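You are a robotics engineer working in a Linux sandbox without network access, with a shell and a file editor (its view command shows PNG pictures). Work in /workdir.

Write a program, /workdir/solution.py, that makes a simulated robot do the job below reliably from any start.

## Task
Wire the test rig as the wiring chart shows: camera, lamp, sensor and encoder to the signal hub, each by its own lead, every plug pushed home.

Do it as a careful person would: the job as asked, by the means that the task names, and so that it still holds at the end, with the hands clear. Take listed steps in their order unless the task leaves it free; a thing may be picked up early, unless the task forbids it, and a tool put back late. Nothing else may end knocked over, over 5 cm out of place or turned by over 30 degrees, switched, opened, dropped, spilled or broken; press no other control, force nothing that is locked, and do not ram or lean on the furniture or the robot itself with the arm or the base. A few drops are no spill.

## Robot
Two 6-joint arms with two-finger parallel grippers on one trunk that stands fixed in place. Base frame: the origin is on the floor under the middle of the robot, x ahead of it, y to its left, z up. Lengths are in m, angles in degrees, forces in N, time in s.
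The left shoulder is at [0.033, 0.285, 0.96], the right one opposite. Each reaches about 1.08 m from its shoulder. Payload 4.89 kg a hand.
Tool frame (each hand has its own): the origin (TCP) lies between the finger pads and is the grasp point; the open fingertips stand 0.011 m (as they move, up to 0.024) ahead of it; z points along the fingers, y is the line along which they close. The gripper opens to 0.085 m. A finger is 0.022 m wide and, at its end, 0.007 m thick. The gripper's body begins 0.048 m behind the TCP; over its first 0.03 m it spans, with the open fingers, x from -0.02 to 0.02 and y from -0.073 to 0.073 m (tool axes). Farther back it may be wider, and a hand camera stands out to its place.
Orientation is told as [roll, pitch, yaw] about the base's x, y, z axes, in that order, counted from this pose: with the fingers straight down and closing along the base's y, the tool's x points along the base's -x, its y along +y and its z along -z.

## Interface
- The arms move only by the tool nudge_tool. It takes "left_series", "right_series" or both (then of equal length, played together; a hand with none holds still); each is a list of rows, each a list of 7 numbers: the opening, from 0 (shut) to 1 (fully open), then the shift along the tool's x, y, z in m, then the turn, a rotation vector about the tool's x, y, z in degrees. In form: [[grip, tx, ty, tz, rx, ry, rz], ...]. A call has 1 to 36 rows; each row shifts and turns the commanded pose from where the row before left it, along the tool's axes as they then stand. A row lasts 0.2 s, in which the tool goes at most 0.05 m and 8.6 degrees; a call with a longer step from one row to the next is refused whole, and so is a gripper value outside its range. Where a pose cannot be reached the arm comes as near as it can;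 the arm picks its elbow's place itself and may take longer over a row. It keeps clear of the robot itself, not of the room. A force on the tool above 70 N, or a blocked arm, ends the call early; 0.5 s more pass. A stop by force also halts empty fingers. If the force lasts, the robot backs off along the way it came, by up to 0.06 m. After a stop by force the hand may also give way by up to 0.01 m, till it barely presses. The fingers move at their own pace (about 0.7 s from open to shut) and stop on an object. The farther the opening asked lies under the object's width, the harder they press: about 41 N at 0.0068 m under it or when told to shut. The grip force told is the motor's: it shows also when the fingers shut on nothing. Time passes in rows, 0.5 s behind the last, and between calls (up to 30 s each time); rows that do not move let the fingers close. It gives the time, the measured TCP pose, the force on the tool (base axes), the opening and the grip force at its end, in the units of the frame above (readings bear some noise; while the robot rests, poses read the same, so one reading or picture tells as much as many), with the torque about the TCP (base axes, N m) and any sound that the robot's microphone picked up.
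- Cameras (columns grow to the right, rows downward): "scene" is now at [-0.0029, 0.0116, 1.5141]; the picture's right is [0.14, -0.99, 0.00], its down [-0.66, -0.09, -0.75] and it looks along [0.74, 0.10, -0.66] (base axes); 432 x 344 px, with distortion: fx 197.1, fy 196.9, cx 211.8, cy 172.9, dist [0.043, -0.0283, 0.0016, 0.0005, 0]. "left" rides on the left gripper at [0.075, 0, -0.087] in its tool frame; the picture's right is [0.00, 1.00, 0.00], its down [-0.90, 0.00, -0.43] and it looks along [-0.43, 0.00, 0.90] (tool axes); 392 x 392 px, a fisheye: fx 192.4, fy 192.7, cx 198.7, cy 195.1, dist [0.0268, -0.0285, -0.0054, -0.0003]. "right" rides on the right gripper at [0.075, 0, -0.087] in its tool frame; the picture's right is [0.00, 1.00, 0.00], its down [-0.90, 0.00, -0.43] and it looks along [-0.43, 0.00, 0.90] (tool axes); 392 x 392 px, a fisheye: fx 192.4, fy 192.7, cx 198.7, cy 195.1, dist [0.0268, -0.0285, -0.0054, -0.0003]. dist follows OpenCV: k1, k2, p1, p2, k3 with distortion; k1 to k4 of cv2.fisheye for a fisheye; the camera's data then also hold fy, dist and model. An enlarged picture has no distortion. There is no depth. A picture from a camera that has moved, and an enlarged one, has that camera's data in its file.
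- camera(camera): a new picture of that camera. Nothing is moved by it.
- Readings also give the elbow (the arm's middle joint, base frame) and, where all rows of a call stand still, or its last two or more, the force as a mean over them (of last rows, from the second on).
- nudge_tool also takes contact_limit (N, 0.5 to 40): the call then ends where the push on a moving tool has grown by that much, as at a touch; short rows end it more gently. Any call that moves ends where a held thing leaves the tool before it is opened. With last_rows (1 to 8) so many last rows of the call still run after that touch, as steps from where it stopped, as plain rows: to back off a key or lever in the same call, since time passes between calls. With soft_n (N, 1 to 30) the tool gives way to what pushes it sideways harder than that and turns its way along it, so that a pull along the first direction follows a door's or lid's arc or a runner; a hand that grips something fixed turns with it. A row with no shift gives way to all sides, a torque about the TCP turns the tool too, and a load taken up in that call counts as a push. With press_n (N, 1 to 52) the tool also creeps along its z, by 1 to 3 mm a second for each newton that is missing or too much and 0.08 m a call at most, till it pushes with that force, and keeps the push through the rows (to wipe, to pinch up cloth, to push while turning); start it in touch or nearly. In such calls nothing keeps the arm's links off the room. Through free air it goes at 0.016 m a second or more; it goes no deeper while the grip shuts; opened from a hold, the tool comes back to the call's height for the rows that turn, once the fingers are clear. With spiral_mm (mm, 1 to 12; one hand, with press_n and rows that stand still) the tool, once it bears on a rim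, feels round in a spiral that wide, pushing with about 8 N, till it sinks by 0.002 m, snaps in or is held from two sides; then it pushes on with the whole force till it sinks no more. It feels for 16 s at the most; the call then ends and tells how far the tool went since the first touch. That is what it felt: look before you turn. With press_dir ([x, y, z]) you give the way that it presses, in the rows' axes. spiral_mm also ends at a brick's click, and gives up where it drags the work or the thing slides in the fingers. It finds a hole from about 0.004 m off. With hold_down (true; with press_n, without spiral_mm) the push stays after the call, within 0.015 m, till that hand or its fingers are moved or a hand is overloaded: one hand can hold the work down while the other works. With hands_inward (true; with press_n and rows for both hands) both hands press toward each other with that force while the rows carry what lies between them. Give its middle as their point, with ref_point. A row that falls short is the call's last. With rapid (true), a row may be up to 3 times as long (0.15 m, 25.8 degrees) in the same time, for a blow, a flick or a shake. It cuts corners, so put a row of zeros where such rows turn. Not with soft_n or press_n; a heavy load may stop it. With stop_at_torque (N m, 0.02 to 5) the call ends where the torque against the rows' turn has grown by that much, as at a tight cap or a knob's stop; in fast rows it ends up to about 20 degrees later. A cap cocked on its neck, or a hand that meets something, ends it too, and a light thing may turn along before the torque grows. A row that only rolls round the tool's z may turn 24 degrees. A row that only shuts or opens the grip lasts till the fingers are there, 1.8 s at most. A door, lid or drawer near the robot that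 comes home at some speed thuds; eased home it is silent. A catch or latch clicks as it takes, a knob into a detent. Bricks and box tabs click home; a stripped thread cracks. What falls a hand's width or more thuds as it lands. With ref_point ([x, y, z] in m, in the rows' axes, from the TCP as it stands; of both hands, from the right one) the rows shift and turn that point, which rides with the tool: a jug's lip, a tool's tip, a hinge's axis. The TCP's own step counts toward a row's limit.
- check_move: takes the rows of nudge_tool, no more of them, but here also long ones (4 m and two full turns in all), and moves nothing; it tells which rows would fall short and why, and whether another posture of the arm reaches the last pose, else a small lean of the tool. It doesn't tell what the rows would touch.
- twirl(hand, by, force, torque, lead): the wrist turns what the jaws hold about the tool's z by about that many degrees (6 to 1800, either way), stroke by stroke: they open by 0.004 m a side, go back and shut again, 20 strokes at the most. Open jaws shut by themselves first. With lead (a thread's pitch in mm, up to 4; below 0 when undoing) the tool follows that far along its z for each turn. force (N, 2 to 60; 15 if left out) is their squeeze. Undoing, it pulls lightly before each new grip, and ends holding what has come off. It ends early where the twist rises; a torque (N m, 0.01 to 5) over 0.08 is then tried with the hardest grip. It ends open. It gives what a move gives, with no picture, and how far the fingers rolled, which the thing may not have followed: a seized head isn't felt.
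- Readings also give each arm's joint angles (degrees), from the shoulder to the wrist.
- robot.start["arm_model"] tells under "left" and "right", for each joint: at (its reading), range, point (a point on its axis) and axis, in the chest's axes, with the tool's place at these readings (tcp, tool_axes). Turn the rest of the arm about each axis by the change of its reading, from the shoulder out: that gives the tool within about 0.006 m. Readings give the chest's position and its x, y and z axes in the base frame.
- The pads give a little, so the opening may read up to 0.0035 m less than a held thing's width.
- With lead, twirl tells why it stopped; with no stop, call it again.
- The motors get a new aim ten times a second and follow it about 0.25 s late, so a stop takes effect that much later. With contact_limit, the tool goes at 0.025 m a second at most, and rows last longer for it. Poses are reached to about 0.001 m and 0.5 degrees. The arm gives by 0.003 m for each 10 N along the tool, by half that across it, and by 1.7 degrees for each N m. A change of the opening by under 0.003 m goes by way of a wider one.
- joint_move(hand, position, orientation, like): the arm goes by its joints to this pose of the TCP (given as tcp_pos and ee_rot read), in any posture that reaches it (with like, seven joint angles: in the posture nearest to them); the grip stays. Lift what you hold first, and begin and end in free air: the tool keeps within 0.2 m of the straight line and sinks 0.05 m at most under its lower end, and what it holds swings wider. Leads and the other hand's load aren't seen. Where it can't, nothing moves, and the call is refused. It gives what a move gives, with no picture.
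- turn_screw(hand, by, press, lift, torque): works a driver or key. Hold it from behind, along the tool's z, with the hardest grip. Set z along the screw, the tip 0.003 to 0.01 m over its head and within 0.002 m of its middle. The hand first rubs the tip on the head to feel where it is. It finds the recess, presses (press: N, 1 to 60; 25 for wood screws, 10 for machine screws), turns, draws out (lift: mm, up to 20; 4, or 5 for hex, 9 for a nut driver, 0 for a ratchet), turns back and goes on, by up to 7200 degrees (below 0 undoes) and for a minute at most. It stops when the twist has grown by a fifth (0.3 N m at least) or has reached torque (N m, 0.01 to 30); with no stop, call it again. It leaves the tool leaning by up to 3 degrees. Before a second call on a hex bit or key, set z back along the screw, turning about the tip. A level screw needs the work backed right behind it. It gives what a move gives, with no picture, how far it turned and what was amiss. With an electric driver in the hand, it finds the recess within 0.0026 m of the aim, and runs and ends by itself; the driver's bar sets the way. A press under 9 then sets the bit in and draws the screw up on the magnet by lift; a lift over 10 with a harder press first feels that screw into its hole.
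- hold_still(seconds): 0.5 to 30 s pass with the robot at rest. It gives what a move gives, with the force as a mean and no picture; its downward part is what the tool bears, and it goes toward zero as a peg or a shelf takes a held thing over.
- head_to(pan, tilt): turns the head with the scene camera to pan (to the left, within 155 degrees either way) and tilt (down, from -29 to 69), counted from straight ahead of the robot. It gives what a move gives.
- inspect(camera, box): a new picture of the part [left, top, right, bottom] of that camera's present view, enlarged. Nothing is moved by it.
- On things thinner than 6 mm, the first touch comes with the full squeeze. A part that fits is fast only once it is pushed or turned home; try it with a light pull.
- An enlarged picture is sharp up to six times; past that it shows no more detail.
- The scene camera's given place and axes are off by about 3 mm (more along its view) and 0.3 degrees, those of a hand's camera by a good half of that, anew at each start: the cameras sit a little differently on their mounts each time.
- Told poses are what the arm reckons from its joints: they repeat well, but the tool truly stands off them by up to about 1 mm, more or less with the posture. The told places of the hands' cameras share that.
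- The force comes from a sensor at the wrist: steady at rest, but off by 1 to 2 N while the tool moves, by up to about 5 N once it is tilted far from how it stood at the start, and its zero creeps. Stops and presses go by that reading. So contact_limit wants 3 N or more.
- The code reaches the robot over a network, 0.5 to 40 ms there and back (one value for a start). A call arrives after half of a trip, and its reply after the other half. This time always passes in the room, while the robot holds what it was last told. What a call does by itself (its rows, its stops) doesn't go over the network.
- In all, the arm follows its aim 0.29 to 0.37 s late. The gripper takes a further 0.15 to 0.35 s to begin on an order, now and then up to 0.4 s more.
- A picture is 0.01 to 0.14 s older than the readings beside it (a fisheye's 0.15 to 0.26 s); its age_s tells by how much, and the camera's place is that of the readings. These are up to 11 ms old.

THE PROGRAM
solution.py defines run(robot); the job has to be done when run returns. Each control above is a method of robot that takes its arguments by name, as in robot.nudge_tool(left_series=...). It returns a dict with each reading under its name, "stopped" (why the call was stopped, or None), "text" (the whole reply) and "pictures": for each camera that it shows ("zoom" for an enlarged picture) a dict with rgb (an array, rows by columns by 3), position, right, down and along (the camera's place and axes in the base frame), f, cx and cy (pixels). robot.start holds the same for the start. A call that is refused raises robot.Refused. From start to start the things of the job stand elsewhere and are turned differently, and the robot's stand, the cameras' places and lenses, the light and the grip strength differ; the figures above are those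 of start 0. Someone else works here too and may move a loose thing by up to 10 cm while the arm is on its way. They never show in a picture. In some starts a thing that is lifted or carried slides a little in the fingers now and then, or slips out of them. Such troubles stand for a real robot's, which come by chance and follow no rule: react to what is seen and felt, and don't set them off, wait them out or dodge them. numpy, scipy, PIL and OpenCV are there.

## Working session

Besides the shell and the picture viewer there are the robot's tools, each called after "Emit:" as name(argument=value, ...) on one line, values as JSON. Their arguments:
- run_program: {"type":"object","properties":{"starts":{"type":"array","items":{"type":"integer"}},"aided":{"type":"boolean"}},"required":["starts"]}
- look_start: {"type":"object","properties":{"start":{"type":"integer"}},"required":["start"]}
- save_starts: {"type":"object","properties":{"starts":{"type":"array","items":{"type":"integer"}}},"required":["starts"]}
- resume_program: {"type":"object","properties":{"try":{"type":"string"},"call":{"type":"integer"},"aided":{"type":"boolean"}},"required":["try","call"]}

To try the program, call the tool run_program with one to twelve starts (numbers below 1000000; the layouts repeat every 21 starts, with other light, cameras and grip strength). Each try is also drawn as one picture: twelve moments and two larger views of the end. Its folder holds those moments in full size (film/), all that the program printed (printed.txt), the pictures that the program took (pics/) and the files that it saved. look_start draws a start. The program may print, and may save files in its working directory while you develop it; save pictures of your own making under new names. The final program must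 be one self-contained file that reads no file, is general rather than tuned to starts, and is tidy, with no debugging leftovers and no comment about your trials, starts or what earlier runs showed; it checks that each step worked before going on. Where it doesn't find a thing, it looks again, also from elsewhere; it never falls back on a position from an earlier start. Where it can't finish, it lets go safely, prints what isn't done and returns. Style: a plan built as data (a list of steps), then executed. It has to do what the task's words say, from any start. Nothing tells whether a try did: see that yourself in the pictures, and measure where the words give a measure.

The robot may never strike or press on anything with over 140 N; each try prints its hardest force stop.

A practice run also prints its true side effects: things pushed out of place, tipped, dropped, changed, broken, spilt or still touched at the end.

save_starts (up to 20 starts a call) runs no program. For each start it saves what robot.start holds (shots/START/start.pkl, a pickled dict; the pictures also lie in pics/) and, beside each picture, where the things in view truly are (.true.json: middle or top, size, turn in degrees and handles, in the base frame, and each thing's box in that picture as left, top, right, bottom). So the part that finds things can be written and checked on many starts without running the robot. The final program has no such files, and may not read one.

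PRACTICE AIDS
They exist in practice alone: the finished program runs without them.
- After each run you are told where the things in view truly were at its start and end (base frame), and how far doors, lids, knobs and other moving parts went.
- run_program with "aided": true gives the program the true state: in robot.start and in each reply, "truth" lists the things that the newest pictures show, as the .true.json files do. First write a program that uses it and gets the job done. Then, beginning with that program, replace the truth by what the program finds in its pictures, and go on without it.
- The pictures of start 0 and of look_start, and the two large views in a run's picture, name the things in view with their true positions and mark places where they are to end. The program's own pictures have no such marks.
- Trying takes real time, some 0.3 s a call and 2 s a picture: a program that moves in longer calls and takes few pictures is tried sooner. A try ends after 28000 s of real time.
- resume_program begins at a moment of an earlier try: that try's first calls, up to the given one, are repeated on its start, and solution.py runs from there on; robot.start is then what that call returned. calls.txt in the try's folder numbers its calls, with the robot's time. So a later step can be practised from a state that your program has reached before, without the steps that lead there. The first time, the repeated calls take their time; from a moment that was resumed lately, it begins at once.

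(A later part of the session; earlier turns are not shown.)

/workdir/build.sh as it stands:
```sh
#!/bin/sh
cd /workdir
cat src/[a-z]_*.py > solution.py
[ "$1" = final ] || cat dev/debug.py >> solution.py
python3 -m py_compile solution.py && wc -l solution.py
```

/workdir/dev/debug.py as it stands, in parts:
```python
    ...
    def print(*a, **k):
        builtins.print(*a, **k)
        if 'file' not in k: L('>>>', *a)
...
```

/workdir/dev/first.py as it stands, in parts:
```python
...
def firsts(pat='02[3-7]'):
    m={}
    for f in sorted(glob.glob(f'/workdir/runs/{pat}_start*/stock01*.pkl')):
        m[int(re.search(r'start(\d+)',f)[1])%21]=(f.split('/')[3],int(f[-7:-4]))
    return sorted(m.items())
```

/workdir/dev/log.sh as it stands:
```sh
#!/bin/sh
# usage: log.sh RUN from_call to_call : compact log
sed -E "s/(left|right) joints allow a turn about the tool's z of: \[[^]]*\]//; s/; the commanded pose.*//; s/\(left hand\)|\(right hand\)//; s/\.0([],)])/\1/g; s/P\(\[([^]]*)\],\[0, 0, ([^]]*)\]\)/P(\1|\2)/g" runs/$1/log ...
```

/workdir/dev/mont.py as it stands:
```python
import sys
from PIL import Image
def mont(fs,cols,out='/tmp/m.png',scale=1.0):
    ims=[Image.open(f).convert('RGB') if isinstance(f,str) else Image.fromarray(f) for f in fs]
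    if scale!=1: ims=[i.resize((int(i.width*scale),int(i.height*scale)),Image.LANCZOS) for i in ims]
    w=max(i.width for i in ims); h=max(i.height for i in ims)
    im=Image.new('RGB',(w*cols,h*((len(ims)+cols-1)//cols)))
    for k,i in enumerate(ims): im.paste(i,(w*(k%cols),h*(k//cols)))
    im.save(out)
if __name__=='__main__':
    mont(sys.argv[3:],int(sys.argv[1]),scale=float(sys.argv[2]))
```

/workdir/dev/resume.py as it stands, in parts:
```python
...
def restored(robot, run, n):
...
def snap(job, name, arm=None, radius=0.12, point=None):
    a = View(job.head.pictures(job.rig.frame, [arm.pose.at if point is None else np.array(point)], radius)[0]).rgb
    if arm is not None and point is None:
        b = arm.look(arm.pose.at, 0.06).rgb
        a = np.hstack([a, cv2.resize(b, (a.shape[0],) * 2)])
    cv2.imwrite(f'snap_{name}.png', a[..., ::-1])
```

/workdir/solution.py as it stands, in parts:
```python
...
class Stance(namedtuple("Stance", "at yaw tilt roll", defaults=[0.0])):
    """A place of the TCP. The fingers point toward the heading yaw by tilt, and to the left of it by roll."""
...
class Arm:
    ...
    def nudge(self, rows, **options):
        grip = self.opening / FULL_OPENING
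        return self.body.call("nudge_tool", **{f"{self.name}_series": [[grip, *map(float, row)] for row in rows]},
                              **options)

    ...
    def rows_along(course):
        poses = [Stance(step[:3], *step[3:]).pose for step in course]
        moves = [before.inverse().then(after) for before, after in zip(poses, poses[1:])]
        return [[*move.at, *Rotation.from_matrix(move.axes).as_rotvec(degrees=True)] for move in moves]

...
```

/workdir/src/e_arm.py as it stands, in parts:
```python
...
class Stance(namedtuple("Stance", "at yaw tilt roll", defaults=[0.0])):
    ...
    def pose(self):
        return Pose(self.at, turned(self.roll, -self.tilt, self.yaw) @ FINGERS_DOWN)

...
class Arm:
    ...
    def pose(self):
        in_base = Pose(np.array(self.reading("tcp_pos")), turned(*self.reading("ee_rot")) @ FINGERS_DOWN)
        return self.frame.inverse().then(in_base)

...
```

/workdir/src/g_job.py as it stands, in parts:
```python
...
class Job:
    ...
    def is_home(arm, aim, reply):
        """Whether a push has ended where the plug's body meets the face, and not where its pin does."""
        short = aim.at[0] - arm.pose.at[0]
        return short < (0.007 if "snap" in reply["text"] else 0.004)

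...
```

View /tmp/m.png

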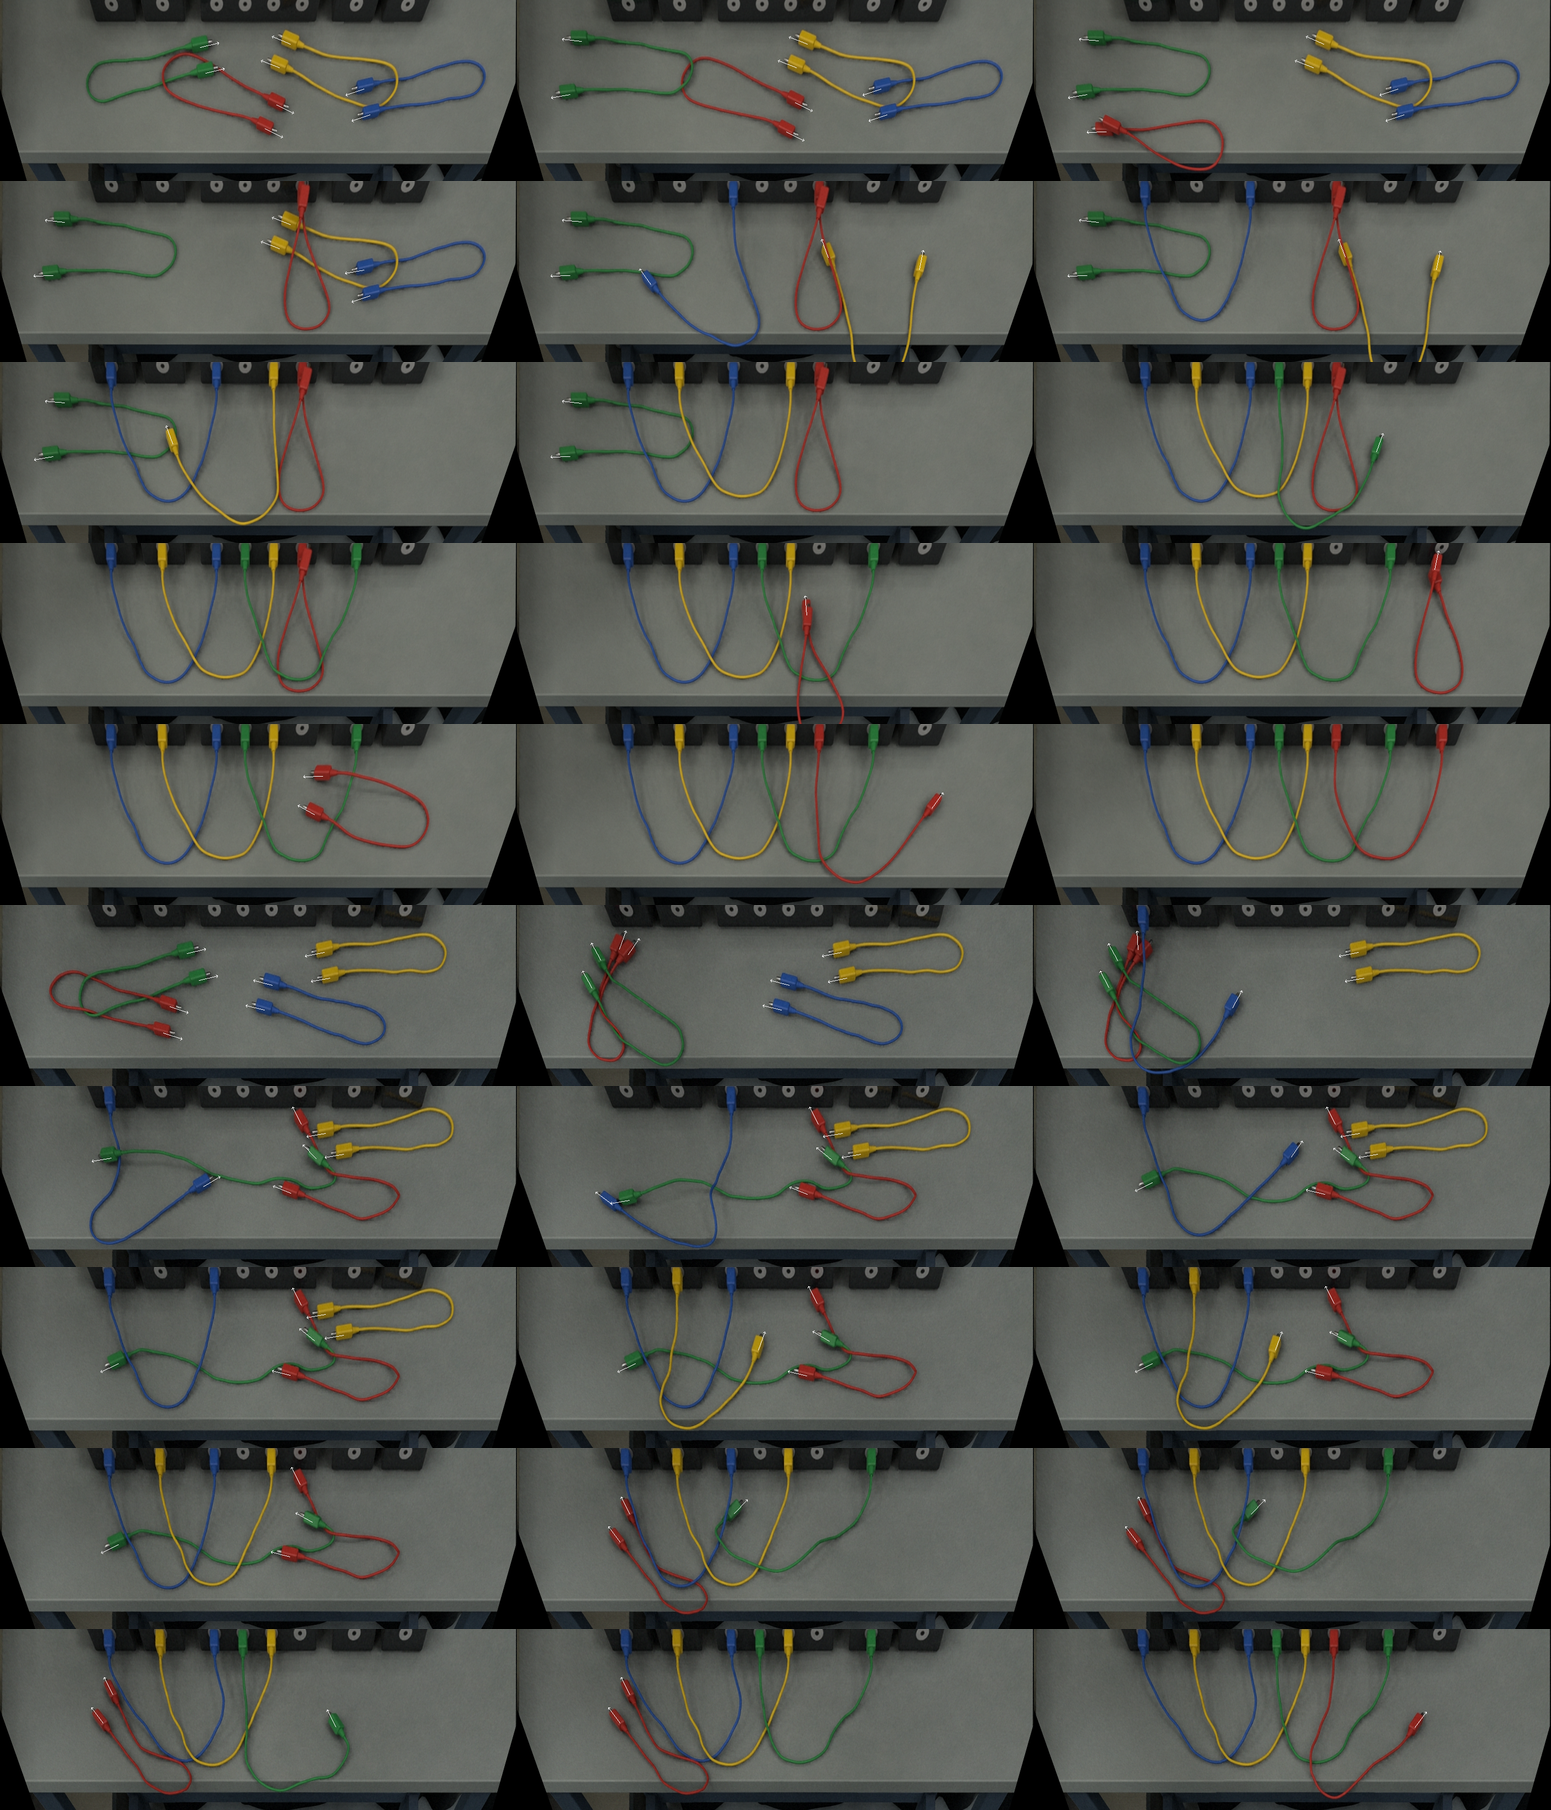

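```bash
cd /workdir; cp -r src /tmp/src_v8; cat > dev/t_near.py <<'EOF'
"""For each plan: how far the *other* loose leads were moved, and how near to the edge they ended."""
import sys,re,glob,ast,numpy as np
for d in sorted(sum([glob.glob(f'/workdir/runs/{p}*') for p in sys.argv[1:]],[])):
    lines=open(d+'/log.txt').read().split('\n')
    prev=None; act=None; out=[]; i=0
    while i<len(lines):
        l=lines[i]
        if m:=re.search(r'#(\d+) t=\S+ grip_(plug|cable) (\w+)',l): act=(int(m[1]),m[2],m[3])
        if re.search(r'#\d+ stock',l):
            cur={}
            for k in range(1,5):
                m=re.match(r'\s+(\w+) in (\{.*\}) loose (\[.*\])',lines[i+k]); cur[m[1]]=(ast.literal_eval(m[2]),ast.literal_eval(m[3]))
            if prev and act:
                for c,(p,lo) in cur.items():
                    if c!=act[2] and prev[c][1] and lo:
                        mv=max(min(np.hypot(a[0]-b[0],a[1]-b[1]) for b in prev[c][1]) for a in lo)
                        if mv>60: out.append(f"#{act[0]} {act[2]}({act[1][0]})->{c} {mv:.0f} x{min(a[0] for a in lo)}")
                    if c!=act[2] and prev[c][1] and not lo: out.append(f"#{act[0]} {act[2]}->{c} LOST")
                    if c==act[2] and lo and min(a[0] for a in lo)<-190: out.append(f"#{act[0]} own {c} x{min(a[0] for a in lo)}")
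            prev=cur; act=None
        i+=1
    s=int(d.split('start')[1])
    print(d.split('/')[-1], f"L{s%21}", '; '.join(out))
EOF
python3 dev/t_near.py 023 024 025 026 027
```

```text
023_start10 L10 #248 own red x-228; #280 own red x-193
023_start15 L15 #124 own green x-213
023_start19 L19 #28 blue(p)->yellow 136 x-96; #66 own yellow x-192
024_start1 L1 
024_start13 L13 
024_start14 L14 
024_start17 L17 
024_start2 L2 #162 green(c)->red 219 x-135
024_start4 L4 
025_start4 L4 
026_start113 L8 
026_start135 L9 
026_start158 L11 #28 blue(p)->yellow 71 x-129
026_start180 L12 #155 own yellow x-212
026_start205 L16 #28 blue(p)->yellow 127 x-89
026_start228 L18 
026_start231 L0 
026_start24 L3 #106 green(p)->red 130 x-158
026_start256 L4 
026_start47 L5 
026_start69 L6 
026_start91 L7 
027_start327 L12 
027_start345 L9 
027_start367 L10 #145 own red x-191
027_start393 L15 #165 own red x-208
027_start418 L19 #28 blue(p)->yellow 72 x-113; #105 green(p)->red 116 x-143; #201 blue(p)->green 105 x-137; #201 blue(p)->red 63 x-114; #222 blue(p)->green 86 x-199; #222 blue(p)->red 82 x-179; #243 blue(p)->green 63 x-146; #285 blue->green LOST; #362 green(p)->red 118 x-74; #397 own green x-208; #436 own red x-193
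027_start437 L17 
027_start444 L3 #106 green(p)->red 141 x-149
027_start463 L1 
027_start485 L2 #106 green(c)->red 64 x-184
027_start517 L13 
```

```bash
cd /workdir; cat dev/first.py; python3 - <<'EOF'
import glob,re
runs={}
for d in sorted(glob.glob('/workdir/runs/02[3-8]_start*')):
    s=int(d.split('start')[1]); m=sorted(glob.glob(d+'/map*.png'))
    if m: runs[s%21]=m[0]
print(sorted(runs))
open('/tmp/firsts.txt','w').write(' '.join(runs[k] for k in sorted(runs)))
EOF
python3 dev/mont.py 3 0.6 $(cat /tmp/firsts.txt)
```

```text
import sys; A=sys.argv[1:]; sys.argv=['x']
exec(open('/workdir/dev/t_plan.py').read().split("if __name__")[0])
import re
def firsts(pat='02[3-7]'):
    m={}
    for f in sorted(glob.glob(f'/workdir/runs/{pat}_start*/stock01*.pkl')):
        m[int(re.search(r'start(\d+)',f)[1])%21]=(f.split('/')[3],int(f[-7:-4]))
    return sorted(m.items())
[0, 1, 2, 3, 4, 5, 6, 7, 8, 9, 10, 11, 12, 13, 14, 15, 16, 17, 18, 19]
```

View /tmp/m.png

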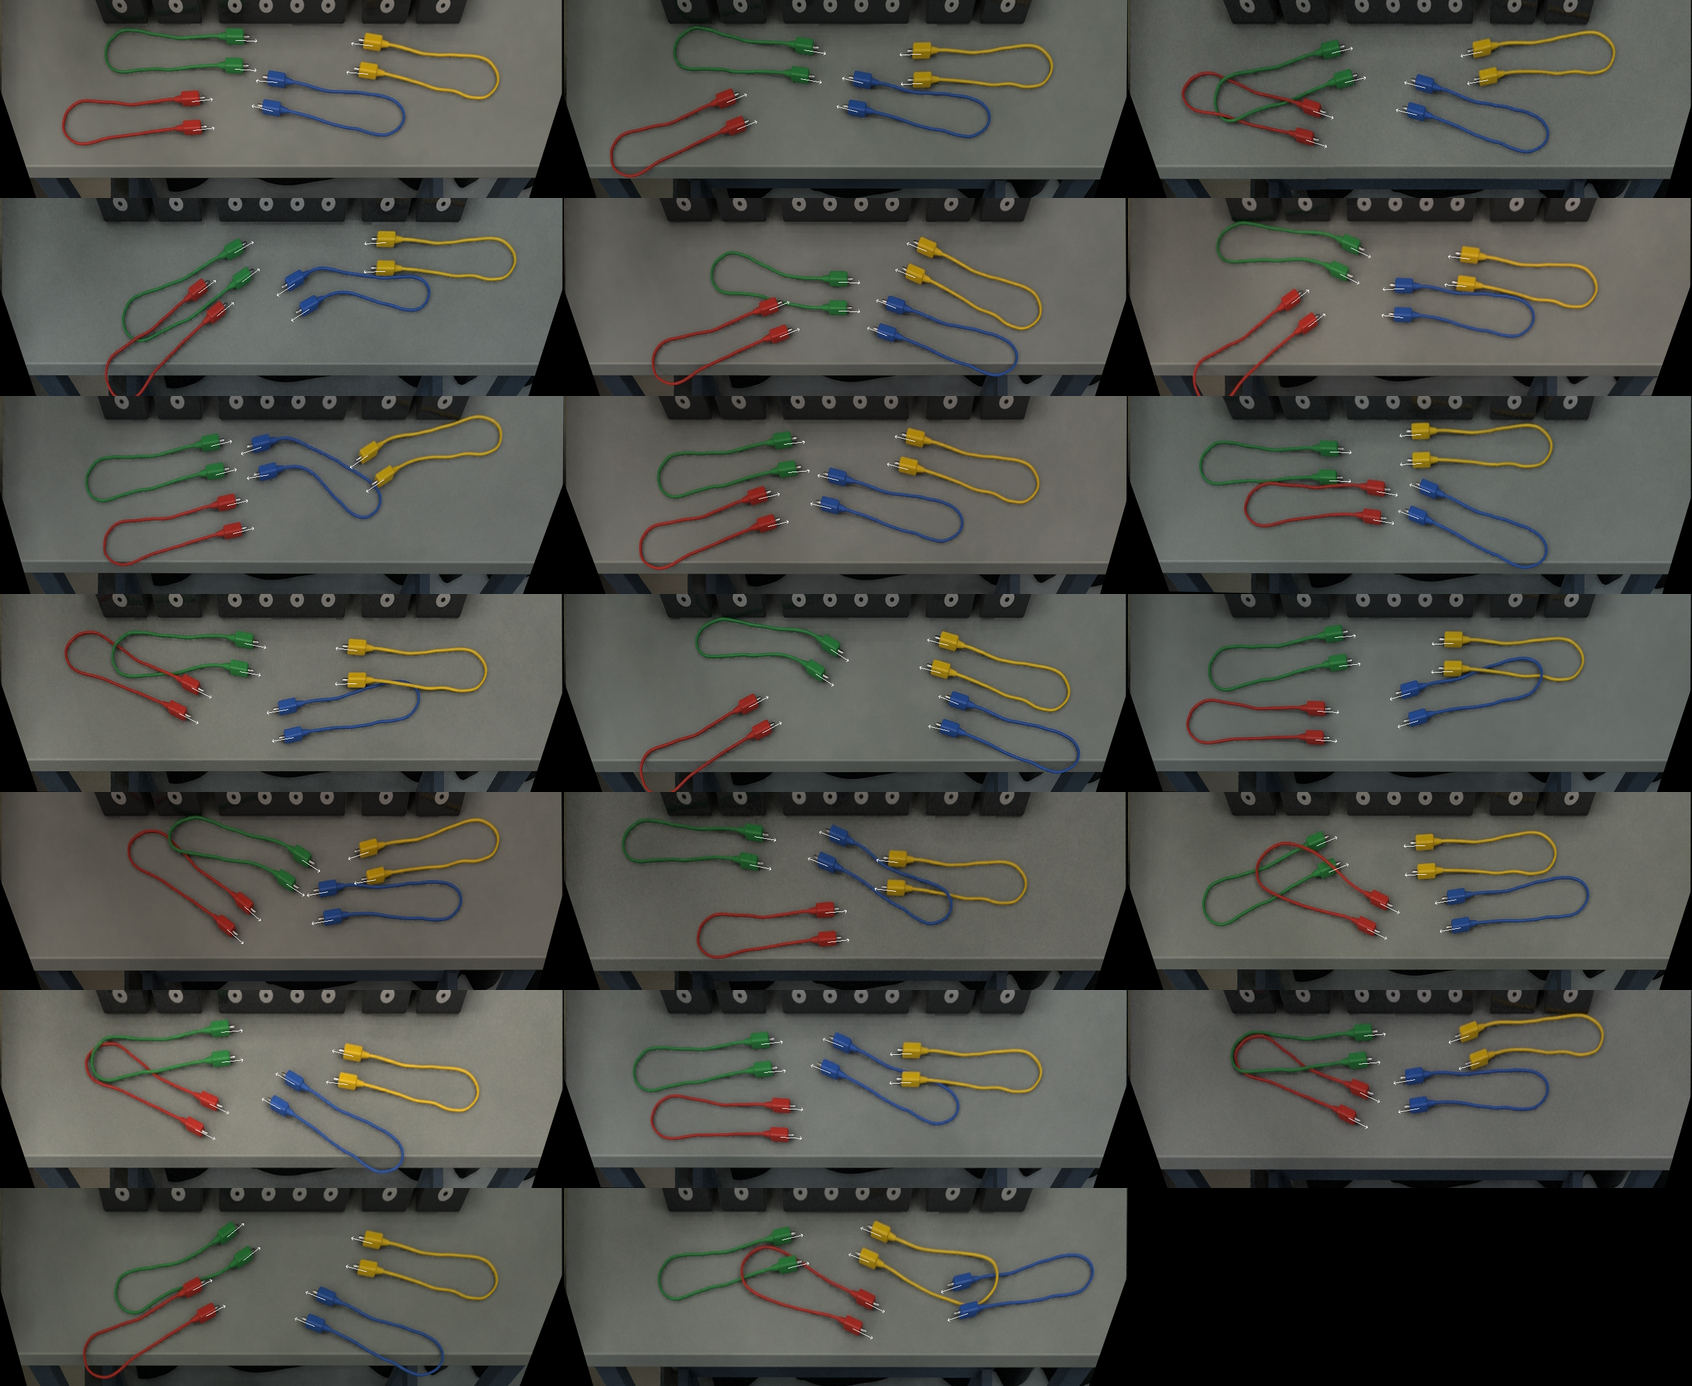

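```bash
cd /workdir; diff -r /tmp/src_v7 src | grep -v '^>' | head -120; rm -r src; cp -r /tmp/src_v7 src; grep -n "def is_home" -A6 src/g_job.py; dev/log.sh 028_start544 66 278 | grep -vE "blue|yellow|green|ring" | head -90
```

```text
diff -r /tmp/src_v7/d_plug.py src/d_plug.py
159a160,164
diff -r /tmp/src_v7/e_arm.py src/e_arm.py
155c155
<     def aloft(self, point):
---
159c159
<         stances = [Stance(point, share * outward, 20 + share * more) for more in (45, 60)]
---
diff -r /tmp/src_v7/f_plan.py src/f_plan.py
13a14,15
14a17
25,26c28,29
< # Its plugs come to lie about a landing, but for one that is held, which goes to a socket.
< Move = namedtuple("Move", "cost hold up down hang landing socket")
---
48,55c51,52
< def drawing(touch, goal):
<     """The way of a held plug that lays its hanging lead down as a V, from where the other plug touches to a goal.
< 
<     It gives the points of that way, the V's tip and the pose in which the other plug comes to lie.
<     """
<     half = (at_height(goal, 0.0) - touch) / 2
<     bend = touch + half - np.sqrt(0.23 ** 2 - half @ half) * AHEAD
<     out = unit(bend - touch)
---
57,59c54,55
<     way = [touch + (PLUG_HANG + HANG_CLEARANCE) * UP, touch + PLUG_HANG * UP,
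<            touch + 0.15 * out + 0.4 * UP, turn, at_height((turn + goal) / 2, 0.19)]
<     return way, bend, Pose(at_height(touch + 0.069 * out, PLUG_HALF[2]), turned(yaw=heading(-out)))
---
166c162,165
<             way, bend, plug = drawing(touch, goal)
---
174c173
<                 options.append((cost, way, plug))
---
214a214,250
diff -r /tmp/src_v7/g_job.py src/g_job.py
10a11
197a199,204
216a224
218c226
<         return short < (0.007 if "snap" in reply["text"] else 0.0015)
---
301c309
<                 (self.carry_plug, arm, move.down[1:], move.hang, move.socket),
---
303c311
<                 (self.plug_in, arm, link.colour, move.socket)]
---
310a319,325
371a387,399
399a428
402c431
<         execute(wiring + (checking + wiring[-1:]) * 2)
---
216:    def is_home(arm, aim, reply):
217-        short = aim.at[0] - arm.pose.at[0]
218-        return short < (0.007 if "snap" in reply["text"] else 0.0015)
219-
220-    def push_home(self, arm, aim):
221-        start = aim.shifted((arm.pose.at[0] - aim.at[0] + 0.001) * AHEAD)
222-        return self.is_home(arm, aim, arm.feel(start, aim.shifted(0.012 * AHEAD), limit=20.0, pace=0.0015))
#66 stock front -0.237
       red in {} loose [(-199, 340, 92)]
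      option 2.85 left plug_in
      option 4.96 left append
#66 t=133.3 grip_plug red Hold(c=0.95 left P(-199.2, 340, 7.5|92) t=20)
      #68 fit P([-197.4, 342, 7.7],[0.2, -0.2, 88.3]) d=P([2, -1.9, 0.2],[0.2, -0.2, -3.7]) fill 0.93 cov 0.00 m 0.043
#71 t=145.3 lift_plug left red [S([-198.9, 330.8, 77.3],92,20), S([-100, 330.8, 150],0,20), S([-100, 330.8, 300],-3.5,35), S([-100, 330.8, 544],-10.4,65)] 0.494
#73 t=155.8 lift_plug left red [S([-100, -269.9, 544],-45.8,80)] 0.494
#74 t=162.7 carry_plug left [S([-100, -269.9, 494],-44.9,78.8), S([-232.2, -199, 400],-32.5,50), S([-320.3, -151.7, 250],-8.6,27.5), S([-185.2, -113.3, 190],0,20)] 0.494 5
#76 t=175.5 append [-160.8, -237.3, 7.5]
#76 t=175.5 plug_in left red 5
      #77 fit P([-49.2, -77.5, 31],[-0, -2.4, -0.2]) d=P([1.5, -0.4, 1.4],[-0, -2.6, 0]) fill 0.99 cov 0.00 m 0.009
      #79 left S([-23.1, -74.5, 54.4],-0.3,17.1) F[-1.4, 0.3, -0.5] gap 0.0147 heard: snap stopped in row 19 : LIMIT
      #83 HOOKED left
#92 stock front -0.237
       red in {5: -0.3} loose []
      option 0.86 right plug_in
      #94 fit P([-121, -189.7, 7.2],[0.1, -0.6, 103.4]) d=P([2, -0.8, -0.3],[0.1, -0.6, 3.4]) fill 1.00 cov 0.00 m 0.085
#100 t=228.9 carry_plug right [S([-100, 300.1, 494],42.8,64.1), S([-226, 218.7, 400],30.4,50), S([-310, 164.4, 250],7.9,27.5), S([-180, 119.8, 190],0,20)] 0.494 2
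#102 t=241.7 append [-157.9, 262.7, 7.5]
      #103 fit P([-51.3, 76.4, 28.9],[-0, -0.4, -0]) d=P([-0.8, -0.3, -0.1],[-0, -0.2, -0]) fill 0.91 cov 0.00 m 0.023
      #105 right S([-22.1, 75.9, 51.3],-0,18.7) F[-1.2, -0.9, -1.1] gap 0.0147 heard: snap stopped in row 18 : LIMIT
#113 stock front -0.237
       red in {5: -0.2} loose []
      option 0.70 left plug_in
      #115 fit P([-146.6, 228.4, 8],[-0.3, 0.8, 39.8]) d=P([1.5, 0.6, 0.5],[-0.3, 0.8, 3.8]) fill 1.00 cov 0.00 m 0.083
#119 t=267.1 carry_plug left [] 0.0 0
      #121 fit P([-49.9, 259.3, 30.6],[-0.6, -0.9, 0.4]) d=P([0.1, 0.1, 0.2],[-0.1, -0.9, 0.3]) fill 0.97 cov 0.00 m 0.021
      #123 left S([-23.7, 260.8, 55.1],-0.3,19.2) F[-1.2, -0.2, -3] gap 0.015 heard: snap stopped in row 18 : LIMIT
#131 stock front -0.237
       red in {5: -0.2} loose []
      option 0.91 right plug_in
      #133 fit P([-120.5, -261.3, 7.8],[-0, 0.5, -13.2]) d=P([-0.1, -0.2, 0.3],[-0, 0.5, -1.2]) fill 1.00 cov 0.00 m 0.084
#138 t=306.5 carry_plug right [S([-50, 200.1, 494],36.6,64.1), S([-180.8, 126.8, 400],25.9,50), S([-268.1, 77.9, 250],6.7,27.5), S([-159, 26.5, 190],0,20)] 0.494 4
#140 t=318.9 append [-110.2, 166.4, 7.5]
      #141 fit P([-48.7, -25.4, 30.4],[-0, -0.4, -0.1]) d=P([0.4, -0.1, 0.1],[0.1, -0.4, 0]) fill 1.00 cov 0.00 m 0.022
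      #143 right S([-24.1, -24.3, 50.6],-0,19.5) F[-2.2, 0.3, -0.5] gap 0.0147 heard: snap stopped in row 17 : LIMIT
#151 stock front -0.237
       red in {5: -0.3} loose []
      option 0.70 left plug_in
      #153 fit P([-110.6, 156.6, 11.4],[2.4, -3.3, 18.7]) d=P([-2.2, 1, 3.9],[2.4, -3.3, -1.3]) fill 1.00 cov 0.00 m 0.090
#157 t=344.2 carry_plug left [] 0.0 1
      #159 fit P([-47.9, 169.5, 30],[-0.3, 3.1, -0.2]) d=P([2.4, 0.2, -0.1],[0.1, 3.3, 0.1]) fill 1.00 cov 0.00 m 0.022
      #161 left S([-26.2, 170.4, 51.2],-0.1,19) F[-1.3, 0, -2.4] gap 0.0147 heard: snap stopped in row 19 : LIMIT
#169 stock front -0.237
       red in {5: -0.2} loose []
      option 0.01 left plug_in
      #171 fit P([-129.5, 376.6, 7.2],[-0.5, -0.2, 96.4]) d=P([2.4, -1.8, -0.3],[-0.5, -0.2, 4.4]) fill 1.00 cov 0.00 m 0.084
#177 t=389.2 carry_plug left [S([-65, -214.8, 494],-41.4,64.1), S([-191.5, -134.3, 400],-29.3,50), S([-275.9, -80.6, 250],-7.6,27.5), S([-163, -27.7, 190],0,20)] 0.494 3
#179 t=401.9 append [-123.2, -177.8, 7.5]
      #180 fit P([-51.8, 26.8, 30.2],[0.3, -1.2, 0.4]) d=P([-0.9, -0, 0.2],[-0.1, -1.1, 0.2]) fill 0.49 cov 0.00 m 0.024
      #182 left S([-21.1, 25.7, 52],-0.5,18.2) F[0.1, -0.3, -2.6] gap 0.0147 heard: snap stopped in row 18 : LIMIT
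#190 stock front -0.237
       red in {5: -0.3} loose []
      option 0.00 right plug_in
      #192 fit P([-122.2, -152.3, 7.6],[-0.1, 0.5, -16.8]) d=P([0.1, -0.2, 0.1],[-0.1, 0.5, 3.2]) fill 1.00 cov 0.00 m 0.084
#196 t=427.3 carry_plug right [] 0.0 6
      #198 fit P([-48.9, -170.7, 30.4],[-0.4, -0.3, -0.2]) d=P([0.6, -0.4, 0.5],[-0.2, -0.2, -0.1]) fill 0.71 cov 0.00 m 0.022
      #200 right S([-23.9, -169.3, 50.9],-0.1,19.9) F[-3.5, -1, 0.1] gap 0.0147 heard: snap stopped in row 17 : LIMIT
#208 stock front -0.237
       red in {5: -0.2} loose []
      option 3.24 right plug_in
#208 t=442.8 grip_plug red Hold(c=0.00 right P(-15.2, -74.8, 30|0) t=20)
      #210 fit P([-14.6, -75, 29.8],[-0.2, -0.4, 0.2]) d=P([0.6, -0.1, -0.2],[-0.2, -0.4, 0.2]) fill 1.00 cov 0.00 m 0.046
#213 t=453.6 pull_plug right
      #214 right S([-55.8, -74.9, 54.3],0.2,20.1) F[-0.8, -0.9, 0] gap 0.015 heard: pop 
#214 t=455.5 lift_plug right red [S([-69.2, -74.8, 99.8],0,20), S([-100, -74.8, 150],0,20), S([-100, -74.8, 300],7.8,35), S([-100, -74.8, 544],23.3,65)] 0.494
#215 t=461.6 lift_plug right red [S([-50, -344.9, 544],2.9,65)] 0.494
#216 t=465.9 carry_plug right [S([-50, -344.9, 494],2.8,64.1), S([-171.4, -256.8, 400],7.4,50), S([-252.4, -198.1, 250],3,27.5), S([-151.2, -136.5, 190],0,20)] 0.494 5
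#218 t=478.3 append [-105.9, -304.4, 7.5]
#218 t=478.3 plug_in right red 5
      #219 fit P([-49.8, -76.2, 29.5],[-0.6, -0.2, -0.1]) d=P([0, -0.5, -0],[0.1, -0.3, -0.1]) fill 0.89 cov 0.00 m 0.006
>>> setback: the red plug has slipped
#219 t=478.3 set_down right
      #222 right S([-99.7, -56.3, 31.8],0.1,19.5) F[-1.4, -0.9, 0.5] gap 0.015 stopped in row 4 : LIMIT
#230 stock front -0.237
       red in {} loose [(-90, -56, 4)]
      option 0.39 right plug_in
#230 t=490.3 grip_plug red Hold(c=0.00 right P(-90.1, -56, 7.5|4) t=20)
      #232 fit P([-88.8, -55.6, 7.5],[-0.4, -0.8, 5]) d=P([1.4, 0.3, -0],[-0.4, -0.8, 1]) fill 0.88 cov 0.00 m 0.050
#235 t=501.0 lift_plug right red [S([-99.3, -56.6, 77.3],4,20), S([-100, -39.9, 150],0,20), S([-100, -35.7, 300],8.6,35), S([-100, -35.7, 544],25.9,65)] 0.494
#236 t=507.3 lift_plug right red [S([-50, -50.2, 544],23.5,65)] 0.494
#237 t=509.8 carry_plug right [S([-50, -50.2, 494],23.1,64.1), S([-183.5, -118.6, 400],15.2,50), S([-272.4, -164.3, 250],3.7,27.5), S([-161.2, -212.2, 190],0,20)] 0.494 7
#239 t=522.2 append [-111.4, -81.7, 7.5]
#239 t=522.2 plug_in right red 7
      #240 fit P([-51.9, -264.1, 30],[-0.2, -12.6, 0.9]) d=P([-1.9, -2.4, -0],[-0.1, -12.5, 1]) fill 0.95 cov 0.00 m 0.014
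      #242 right S([-26.7, -257.2, 56.6],-1,5.9) F[-1.2, -0.9, 0.1] gap 0.015 stopped in row 11 : LIMIT
      #243 right S([-24.8, -254, 60.8],-0.9,5.9,2) F[-10.7, -1.6, 1.1] gap 0.0147 the right tool went since the first touch: [0.0015, 0.003, 0.0045] 
      #245 fit P([-49.9, -260, 27.9],[0.2, 0.8, -0.3]) d=P([-2.6, -0.6, -1.4],[0.2, 1.7, -0.2]) fill 0.99 cov 0.00 m 0.014
      #247 right S([-24.8, -256.8, 57.6],-0.6,8) F[-0.9, -1.1, -0.1] gap 0.0147 stopped in row 11 : LIMIT
```

```bash
cd /workdir; python3 - <<'EOF'
p='src/g_job.py'; s=open(p).read()
s=s.replace('''    def is_home(arm, aim, reply):
        short = aim.at[0] - arm.pose.at[0]
        return short < (0.007 if "snap" in reply["text"] else 0.0015)
''','''    def is_home(arm, aim, reply):
        """Whether a push has ended where the plug's body meets the face, and not where its pin does."""
        short = aim.at[0] - arm.pose.at[0]
        return short < (0.007 if "snap" in reply["text"] else 0.004)
''')
open(p,'w').write(s)
EOF
./build.sh; dev/steps.sh 027_start418; dev/steps.sh 023_start19;  python3 dev/mont.py 3 0.55 $(ls runs/027_start418/map*.png | head -24)
```

```text
1661 solution.py
027_start418
#28 blue plug r (-121,-191|108) c0.00 land(-166,174) plug>2
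#49 blue plug l (-153,174|36) c0.70 plug>0
#67 yellow plug l (-113,-100|52) c0.29 land(-111,-109) plug>1
#87 yellow plug l (-166,-81|-52) c0.00 plug>4
#105 green plug l (-45,106|-76) c1.50 t30 land(-110,-166) plug>3
#126 green plug r (-18,25|0) c0.00 PULL land(-146,-238) plug>3
#148 green plug r (-118,-247|-44) c0.00 plug>6
#166 red plug r (-132,-55|-108) c0.00 [pop] land(-110,-266) plug>5
#187 blue plug l (-17,258|0) c0.00 seat>0
#201 blue plug l (-15,258|0) c0.00 PULL [pop] land(-111,253) plug>2
#222 blue plug l (-15,75|0) c0.00 PULL [pop] land(-148,325) plug>2
#243 blue plug l (-15,75|0) c0.00 PULL [pop] land(-105,30) plug>0
#264 blue plug l (-15,259|0) c0.00 PULL [pop] land(-111,253) plug>2
#285 blue plug l (-15,75|0) c0.00 PULL [pop] land(-148,325) plug>2
#306 blue plug l (-14,75|0) c0.00 PULL [pop] land(-146,175) plug>2
#327 blue plug l (-15,75|0) c0.00 PULL [pop] land(-111,253) plug>2
#348 green plug r (-18,-168|0) c0.00 seat>6
#362 green plug r (-15,-168|0) c0.00 PULL [pop] land(-131,-68) plug>6
#383 yellow plug l (-15,-25|0) c0.00 seat>4
#397 green plug r (-15,-169|0) c0.00 PULL [pop] land(-146,-238) plug>3
#418 green plug r (-208,-179|-116) c0.00 plug>6
#436 red plug r (-15,-75|0) c0.00 PULL [pop] land(-146,-338) plug>5
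#457 red plug r (-193,-317|-100) c0.00 plug>7
#475 blue plug l (-15,75|0) c0.00 seat>2
#489 yellow plug l (-15,-25|0) c0.00 seat>4
#503 yellow plug l (-15,169|0) c0.00 seat>1
#517 green plug l (-15,25|0) c0.00 seat>3
#531 green plug r (-15,-169|0) c0.00 seat>6
#545 blue plug l (-78,-47|12) c5.70 plug>0 !all leads are connected as the chart shows
023_start19
#28 blue plug r (-120,-192|100) c0.00 land(-166,174) plug>2
#48 blue plug l (-159,115|-12) c0.70 plug>0
#66 yellow plug r (-96,-175|44) c0.70 t30 land(-111,-109) plug>1
#86 yellow plug l (-192,-107|-76) c0.00 plug>4
#104 green plug l (-45,106|-76) c1.50 t30 land(-110,-166) plug>3
#124 green plug r (-118,-171|-28) c0.00 plug>6
#142 red plug r (-141,-33|-132) c0.00 [pop] land(-110,-266) plug>5
#163 red plug r (-106,-262|-28) c0.00 plug>7
#181 green plug r (-15,-169|0) c0.00 seat>6
#195 green plug l (-162,54|68) c0.00 plug>3 !all leads are connected as the chart shows
```

View /tmp/m.png

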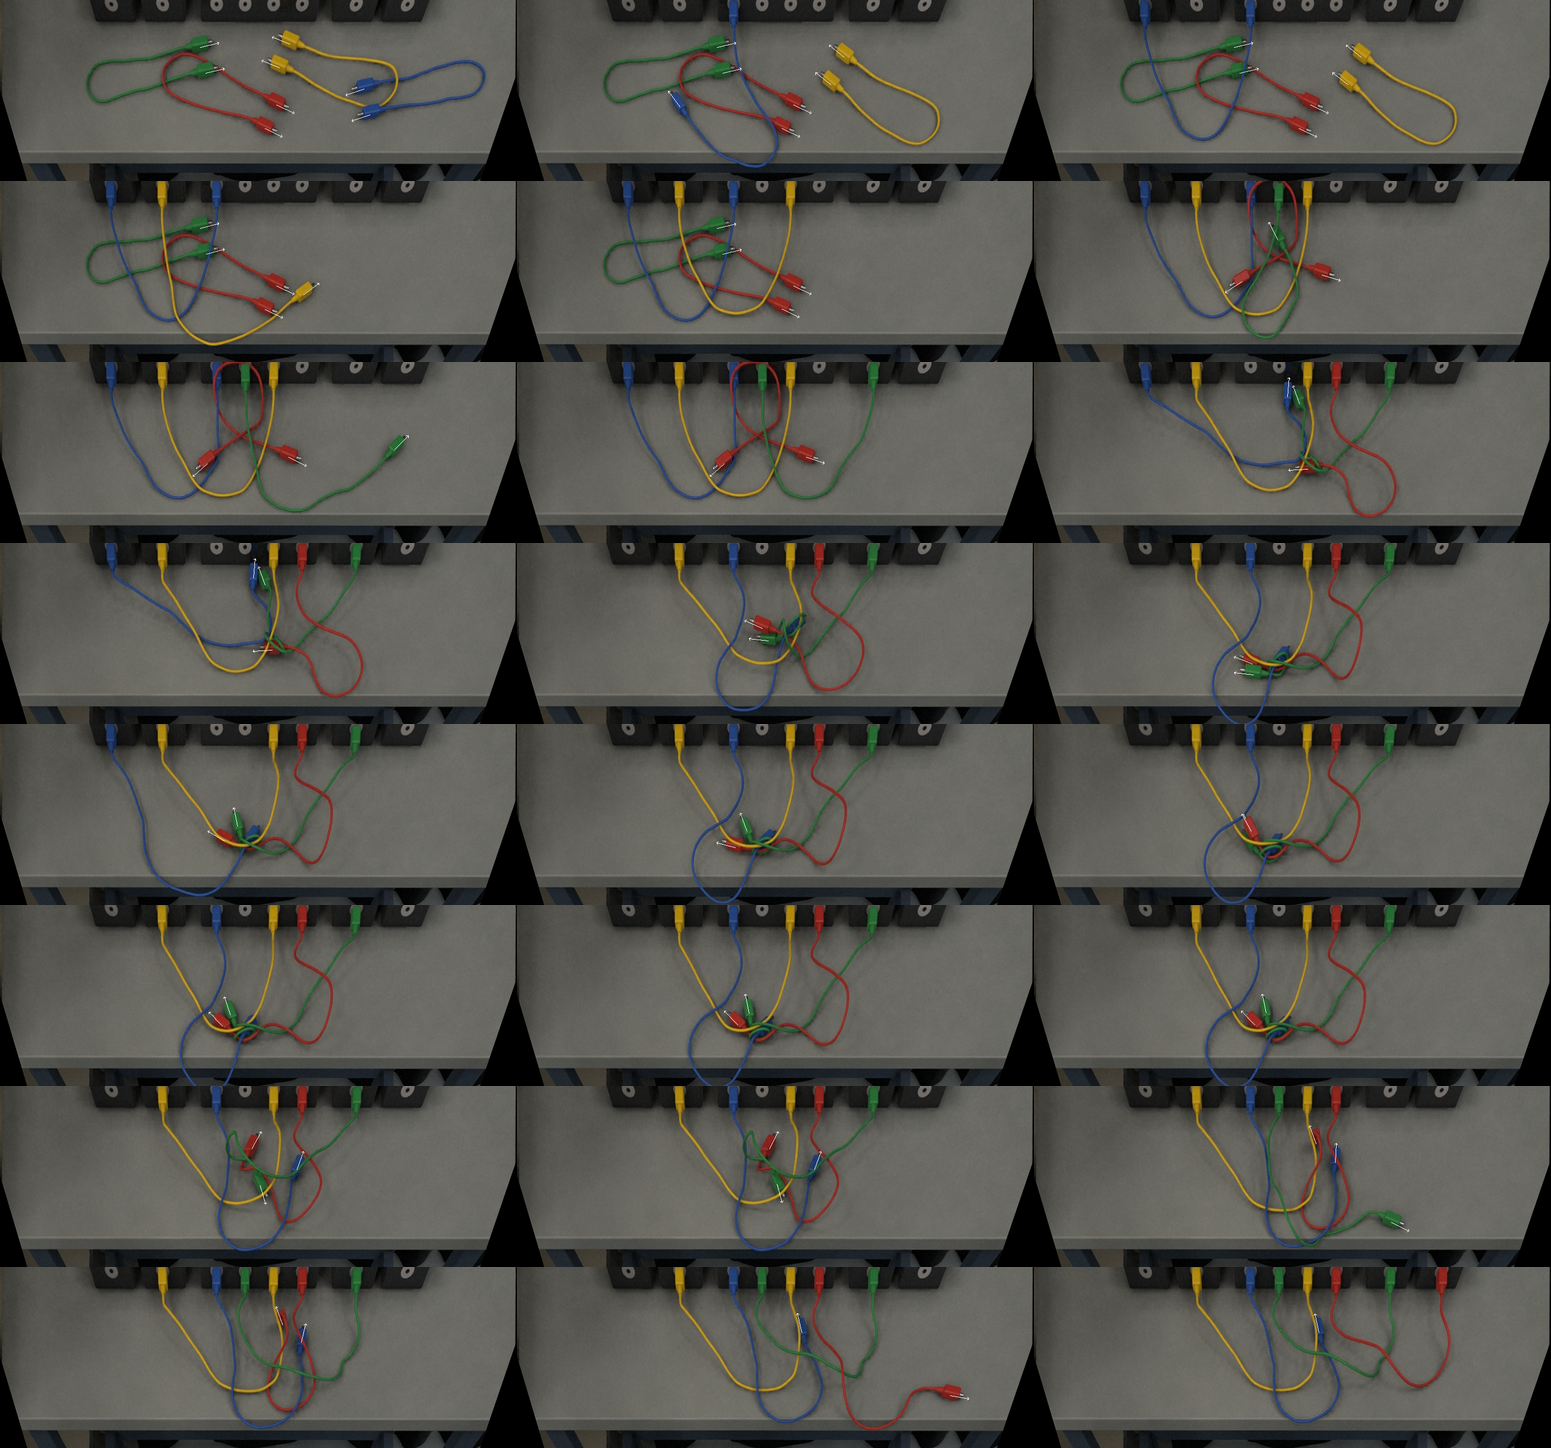

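```bash
cd /workdir; cat dev/resume.py; cat > /tmp/exp.py <<'EOF'
def run(robot):
    job = restored(robot, '028_start534', 12)
    arm = job.arms[0]; arm.opening = 0.0
    S = lambda p, y, t: Stance(np.array(p) / 1000, y, t)
    way = [S([-87.2, 79.8, 77.3],-100,20), S([-100, 79.8, 150],0,20), S([-100, 79.8, 300],-8.9,35), S([-100, 79.8, 544],-26.6,65)]
    spread = 7
    course = arm.course(way, 0.025)
    part = np.pad(course, ((spread - 1,) * 2, (0, 0)), "edge")
    rows = arm.rows_along(sliding_window_view(part, spread, axis=0).mean(-1))
    print(len(rows))
    for i in range(0, len(rows), 5):
        r = arm.nudge(rows[i:i + 5])
        print(i, round(arm.pose.at[2], 3), [l for l in r['text'].split('\n') if l.startswith('heard')])
        snap(job, f's{i:02d}', point=np.array([-0.14, 0.15, 0.08]), radius=0.3)
EOF
./build.sh && cat dev/resume.py /tmp/exp.py >> solution.py
```

```text
# ======== resume harness
def restored(robot, run, n):
    D = '/workdir/runs/' + run
    now = dict(robot.start)
    class Proxy:
        start = _pickle.load(open(D + '/start.pkl', 'rb'))
        def __getattr__(self, k): return getattr(robot, k)
    job = Job(Proxy()); _J['n'] = n
    job.body.readings.update(now)
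    d = _pickle.load(open(f'{D}/stock{n:03d}.pkl', 'rb'))
    rig = job.rig = Rig.__new__(Rig); rig.frame = Pose(*d['frame']); rig.sockets = d['sockets']; rig.ports = [2,3,4,5]; rig.devices = [0,1,6,7]
    job.links = [Link('blue',0,2), Link('yellow',1,4), Link('green',6,3), Link('red',7,5)]
    for a in job.arms:
        a.frame = Pose(*d['arms'][a.name][0]); a.floor = d['arms'][a.name][1]
        if len(d['arms'][a.name]) > 2: a.camera_error = d['arms'][a.name][2]
        a.opening = PLUG_OPENING
    rig.front = d.get('front', -0.237)
    for l in job.links: job.failed[l] = d.get('failed', {}).get(l.colour, []); job.landed[l] = d.get('landed', {}).get(l.colour, [])
    _J['pics'] = d['pictures']
    job.bench = Bench([View(p, rig.frame) for p in d['pictures']], rig, job.links)
    job.head.wide = View(job.body.call("camera", camera="scene")["pictures"]["scene"])
    return job
def snap(job, name, arm=None, radius=0.12, point=None):
    a = View(job.head.pictures(job.rig.frame, [arm.pose.at if point is None else np.array(point)], radius)[0]).rgb
    if arm is not None and point is None:
        b = arm.look(arm.pose.at, 0.06).rgb
        a = np.hstack([a, cv2.resize(b, (a.shape[0],) * 2)])
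    cv2.imwrite(f'snap_{name}.png', a[..., ::-1])
1661 solution.py
```

Emit:
resume_program(try="028_start534", call=33)

```text
start 534: the program ran to its end; ended at 61 s after 17 calls; force stops 0; side effects: red lead a on the floor; red lead b on the floor; green lead a is still touched; picture: runs/029_start534/film.png
truly, at the start (base frame, m): blue lead middle [0.676, -0.124, 0.743]; blue plug middle [0.673, 0.005, 0.747], turned -167.0 degrees; blue plug middle [0.625, -0.005, 0.747], turned -167.0 degrees; yellow lead middle [0.738, -0.237, 0.744]; yellow plug middle [0.771, -0.111, 0.747], turned 176.0 degrees; yellow plug middle [0.714, -0.11, 0.75], turned 176.0 degrees; green lead middle [0.765, 0.208, 0.744]; green plug middle [0.736, 0.087, 0.747], turned -11.0 degrees; green plug middle [0.783, 0.078, 0.747], turned -11.0 degrees; red lead middle [0.744, 0.291, 0.743]; red plug middle [0.666, 0.188, 0.747], turned -27.0 degrees; red plug middle [0.709, 0.167, 0.747], turned -27.0 degrees; wash bowl middle [0.7, 0.62, 0.938], turned 180.0 degrees
truly, at the end (base frame, m): blue lead middle [0.677, -0.123, 0.743]; blue plug middle [0.692, 0.007, 0.747], turned -179.0 degrees; blue plug middle [0.625, -0.005, 0.747], turned -167.0 degrees; yellow lead middle [0.738, -0.237, 0.744]; yellow plug middle [0.771, -0.111, 0.747], turned 176.0 degrees; yellow plug middle [0.714, -0.11, 0.75], turned 177.0 degrees; green lead middle [0.724, 0.116, 1.052]; green plug middle [0.736, 0.087, 1.273], turned 64.0 degrees; green plug middle [0.759, 0.155, 0.825], turned -117.0 degrees; red lead middle [0.631, 0.027, 0.005]; red plug middle [0.618, 0.146, 0.008], turned 3.0 degrees; red plug middle [0.509, 0.079, 0.008], turned 67.0 degrees
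40
0 0.064 []
5 0.1 []
10 0.122 []
15 0.154 []
20 0.249 []
25 0.372 []
30 0.491 ['heard: thud']
35 0.544 []
```

```bash
cd /workdir; ./build.sh; python3 dev/mont.py 4 0.75 runs/029_start534/snap_s*.png
```

```text
1661 solution.py
```

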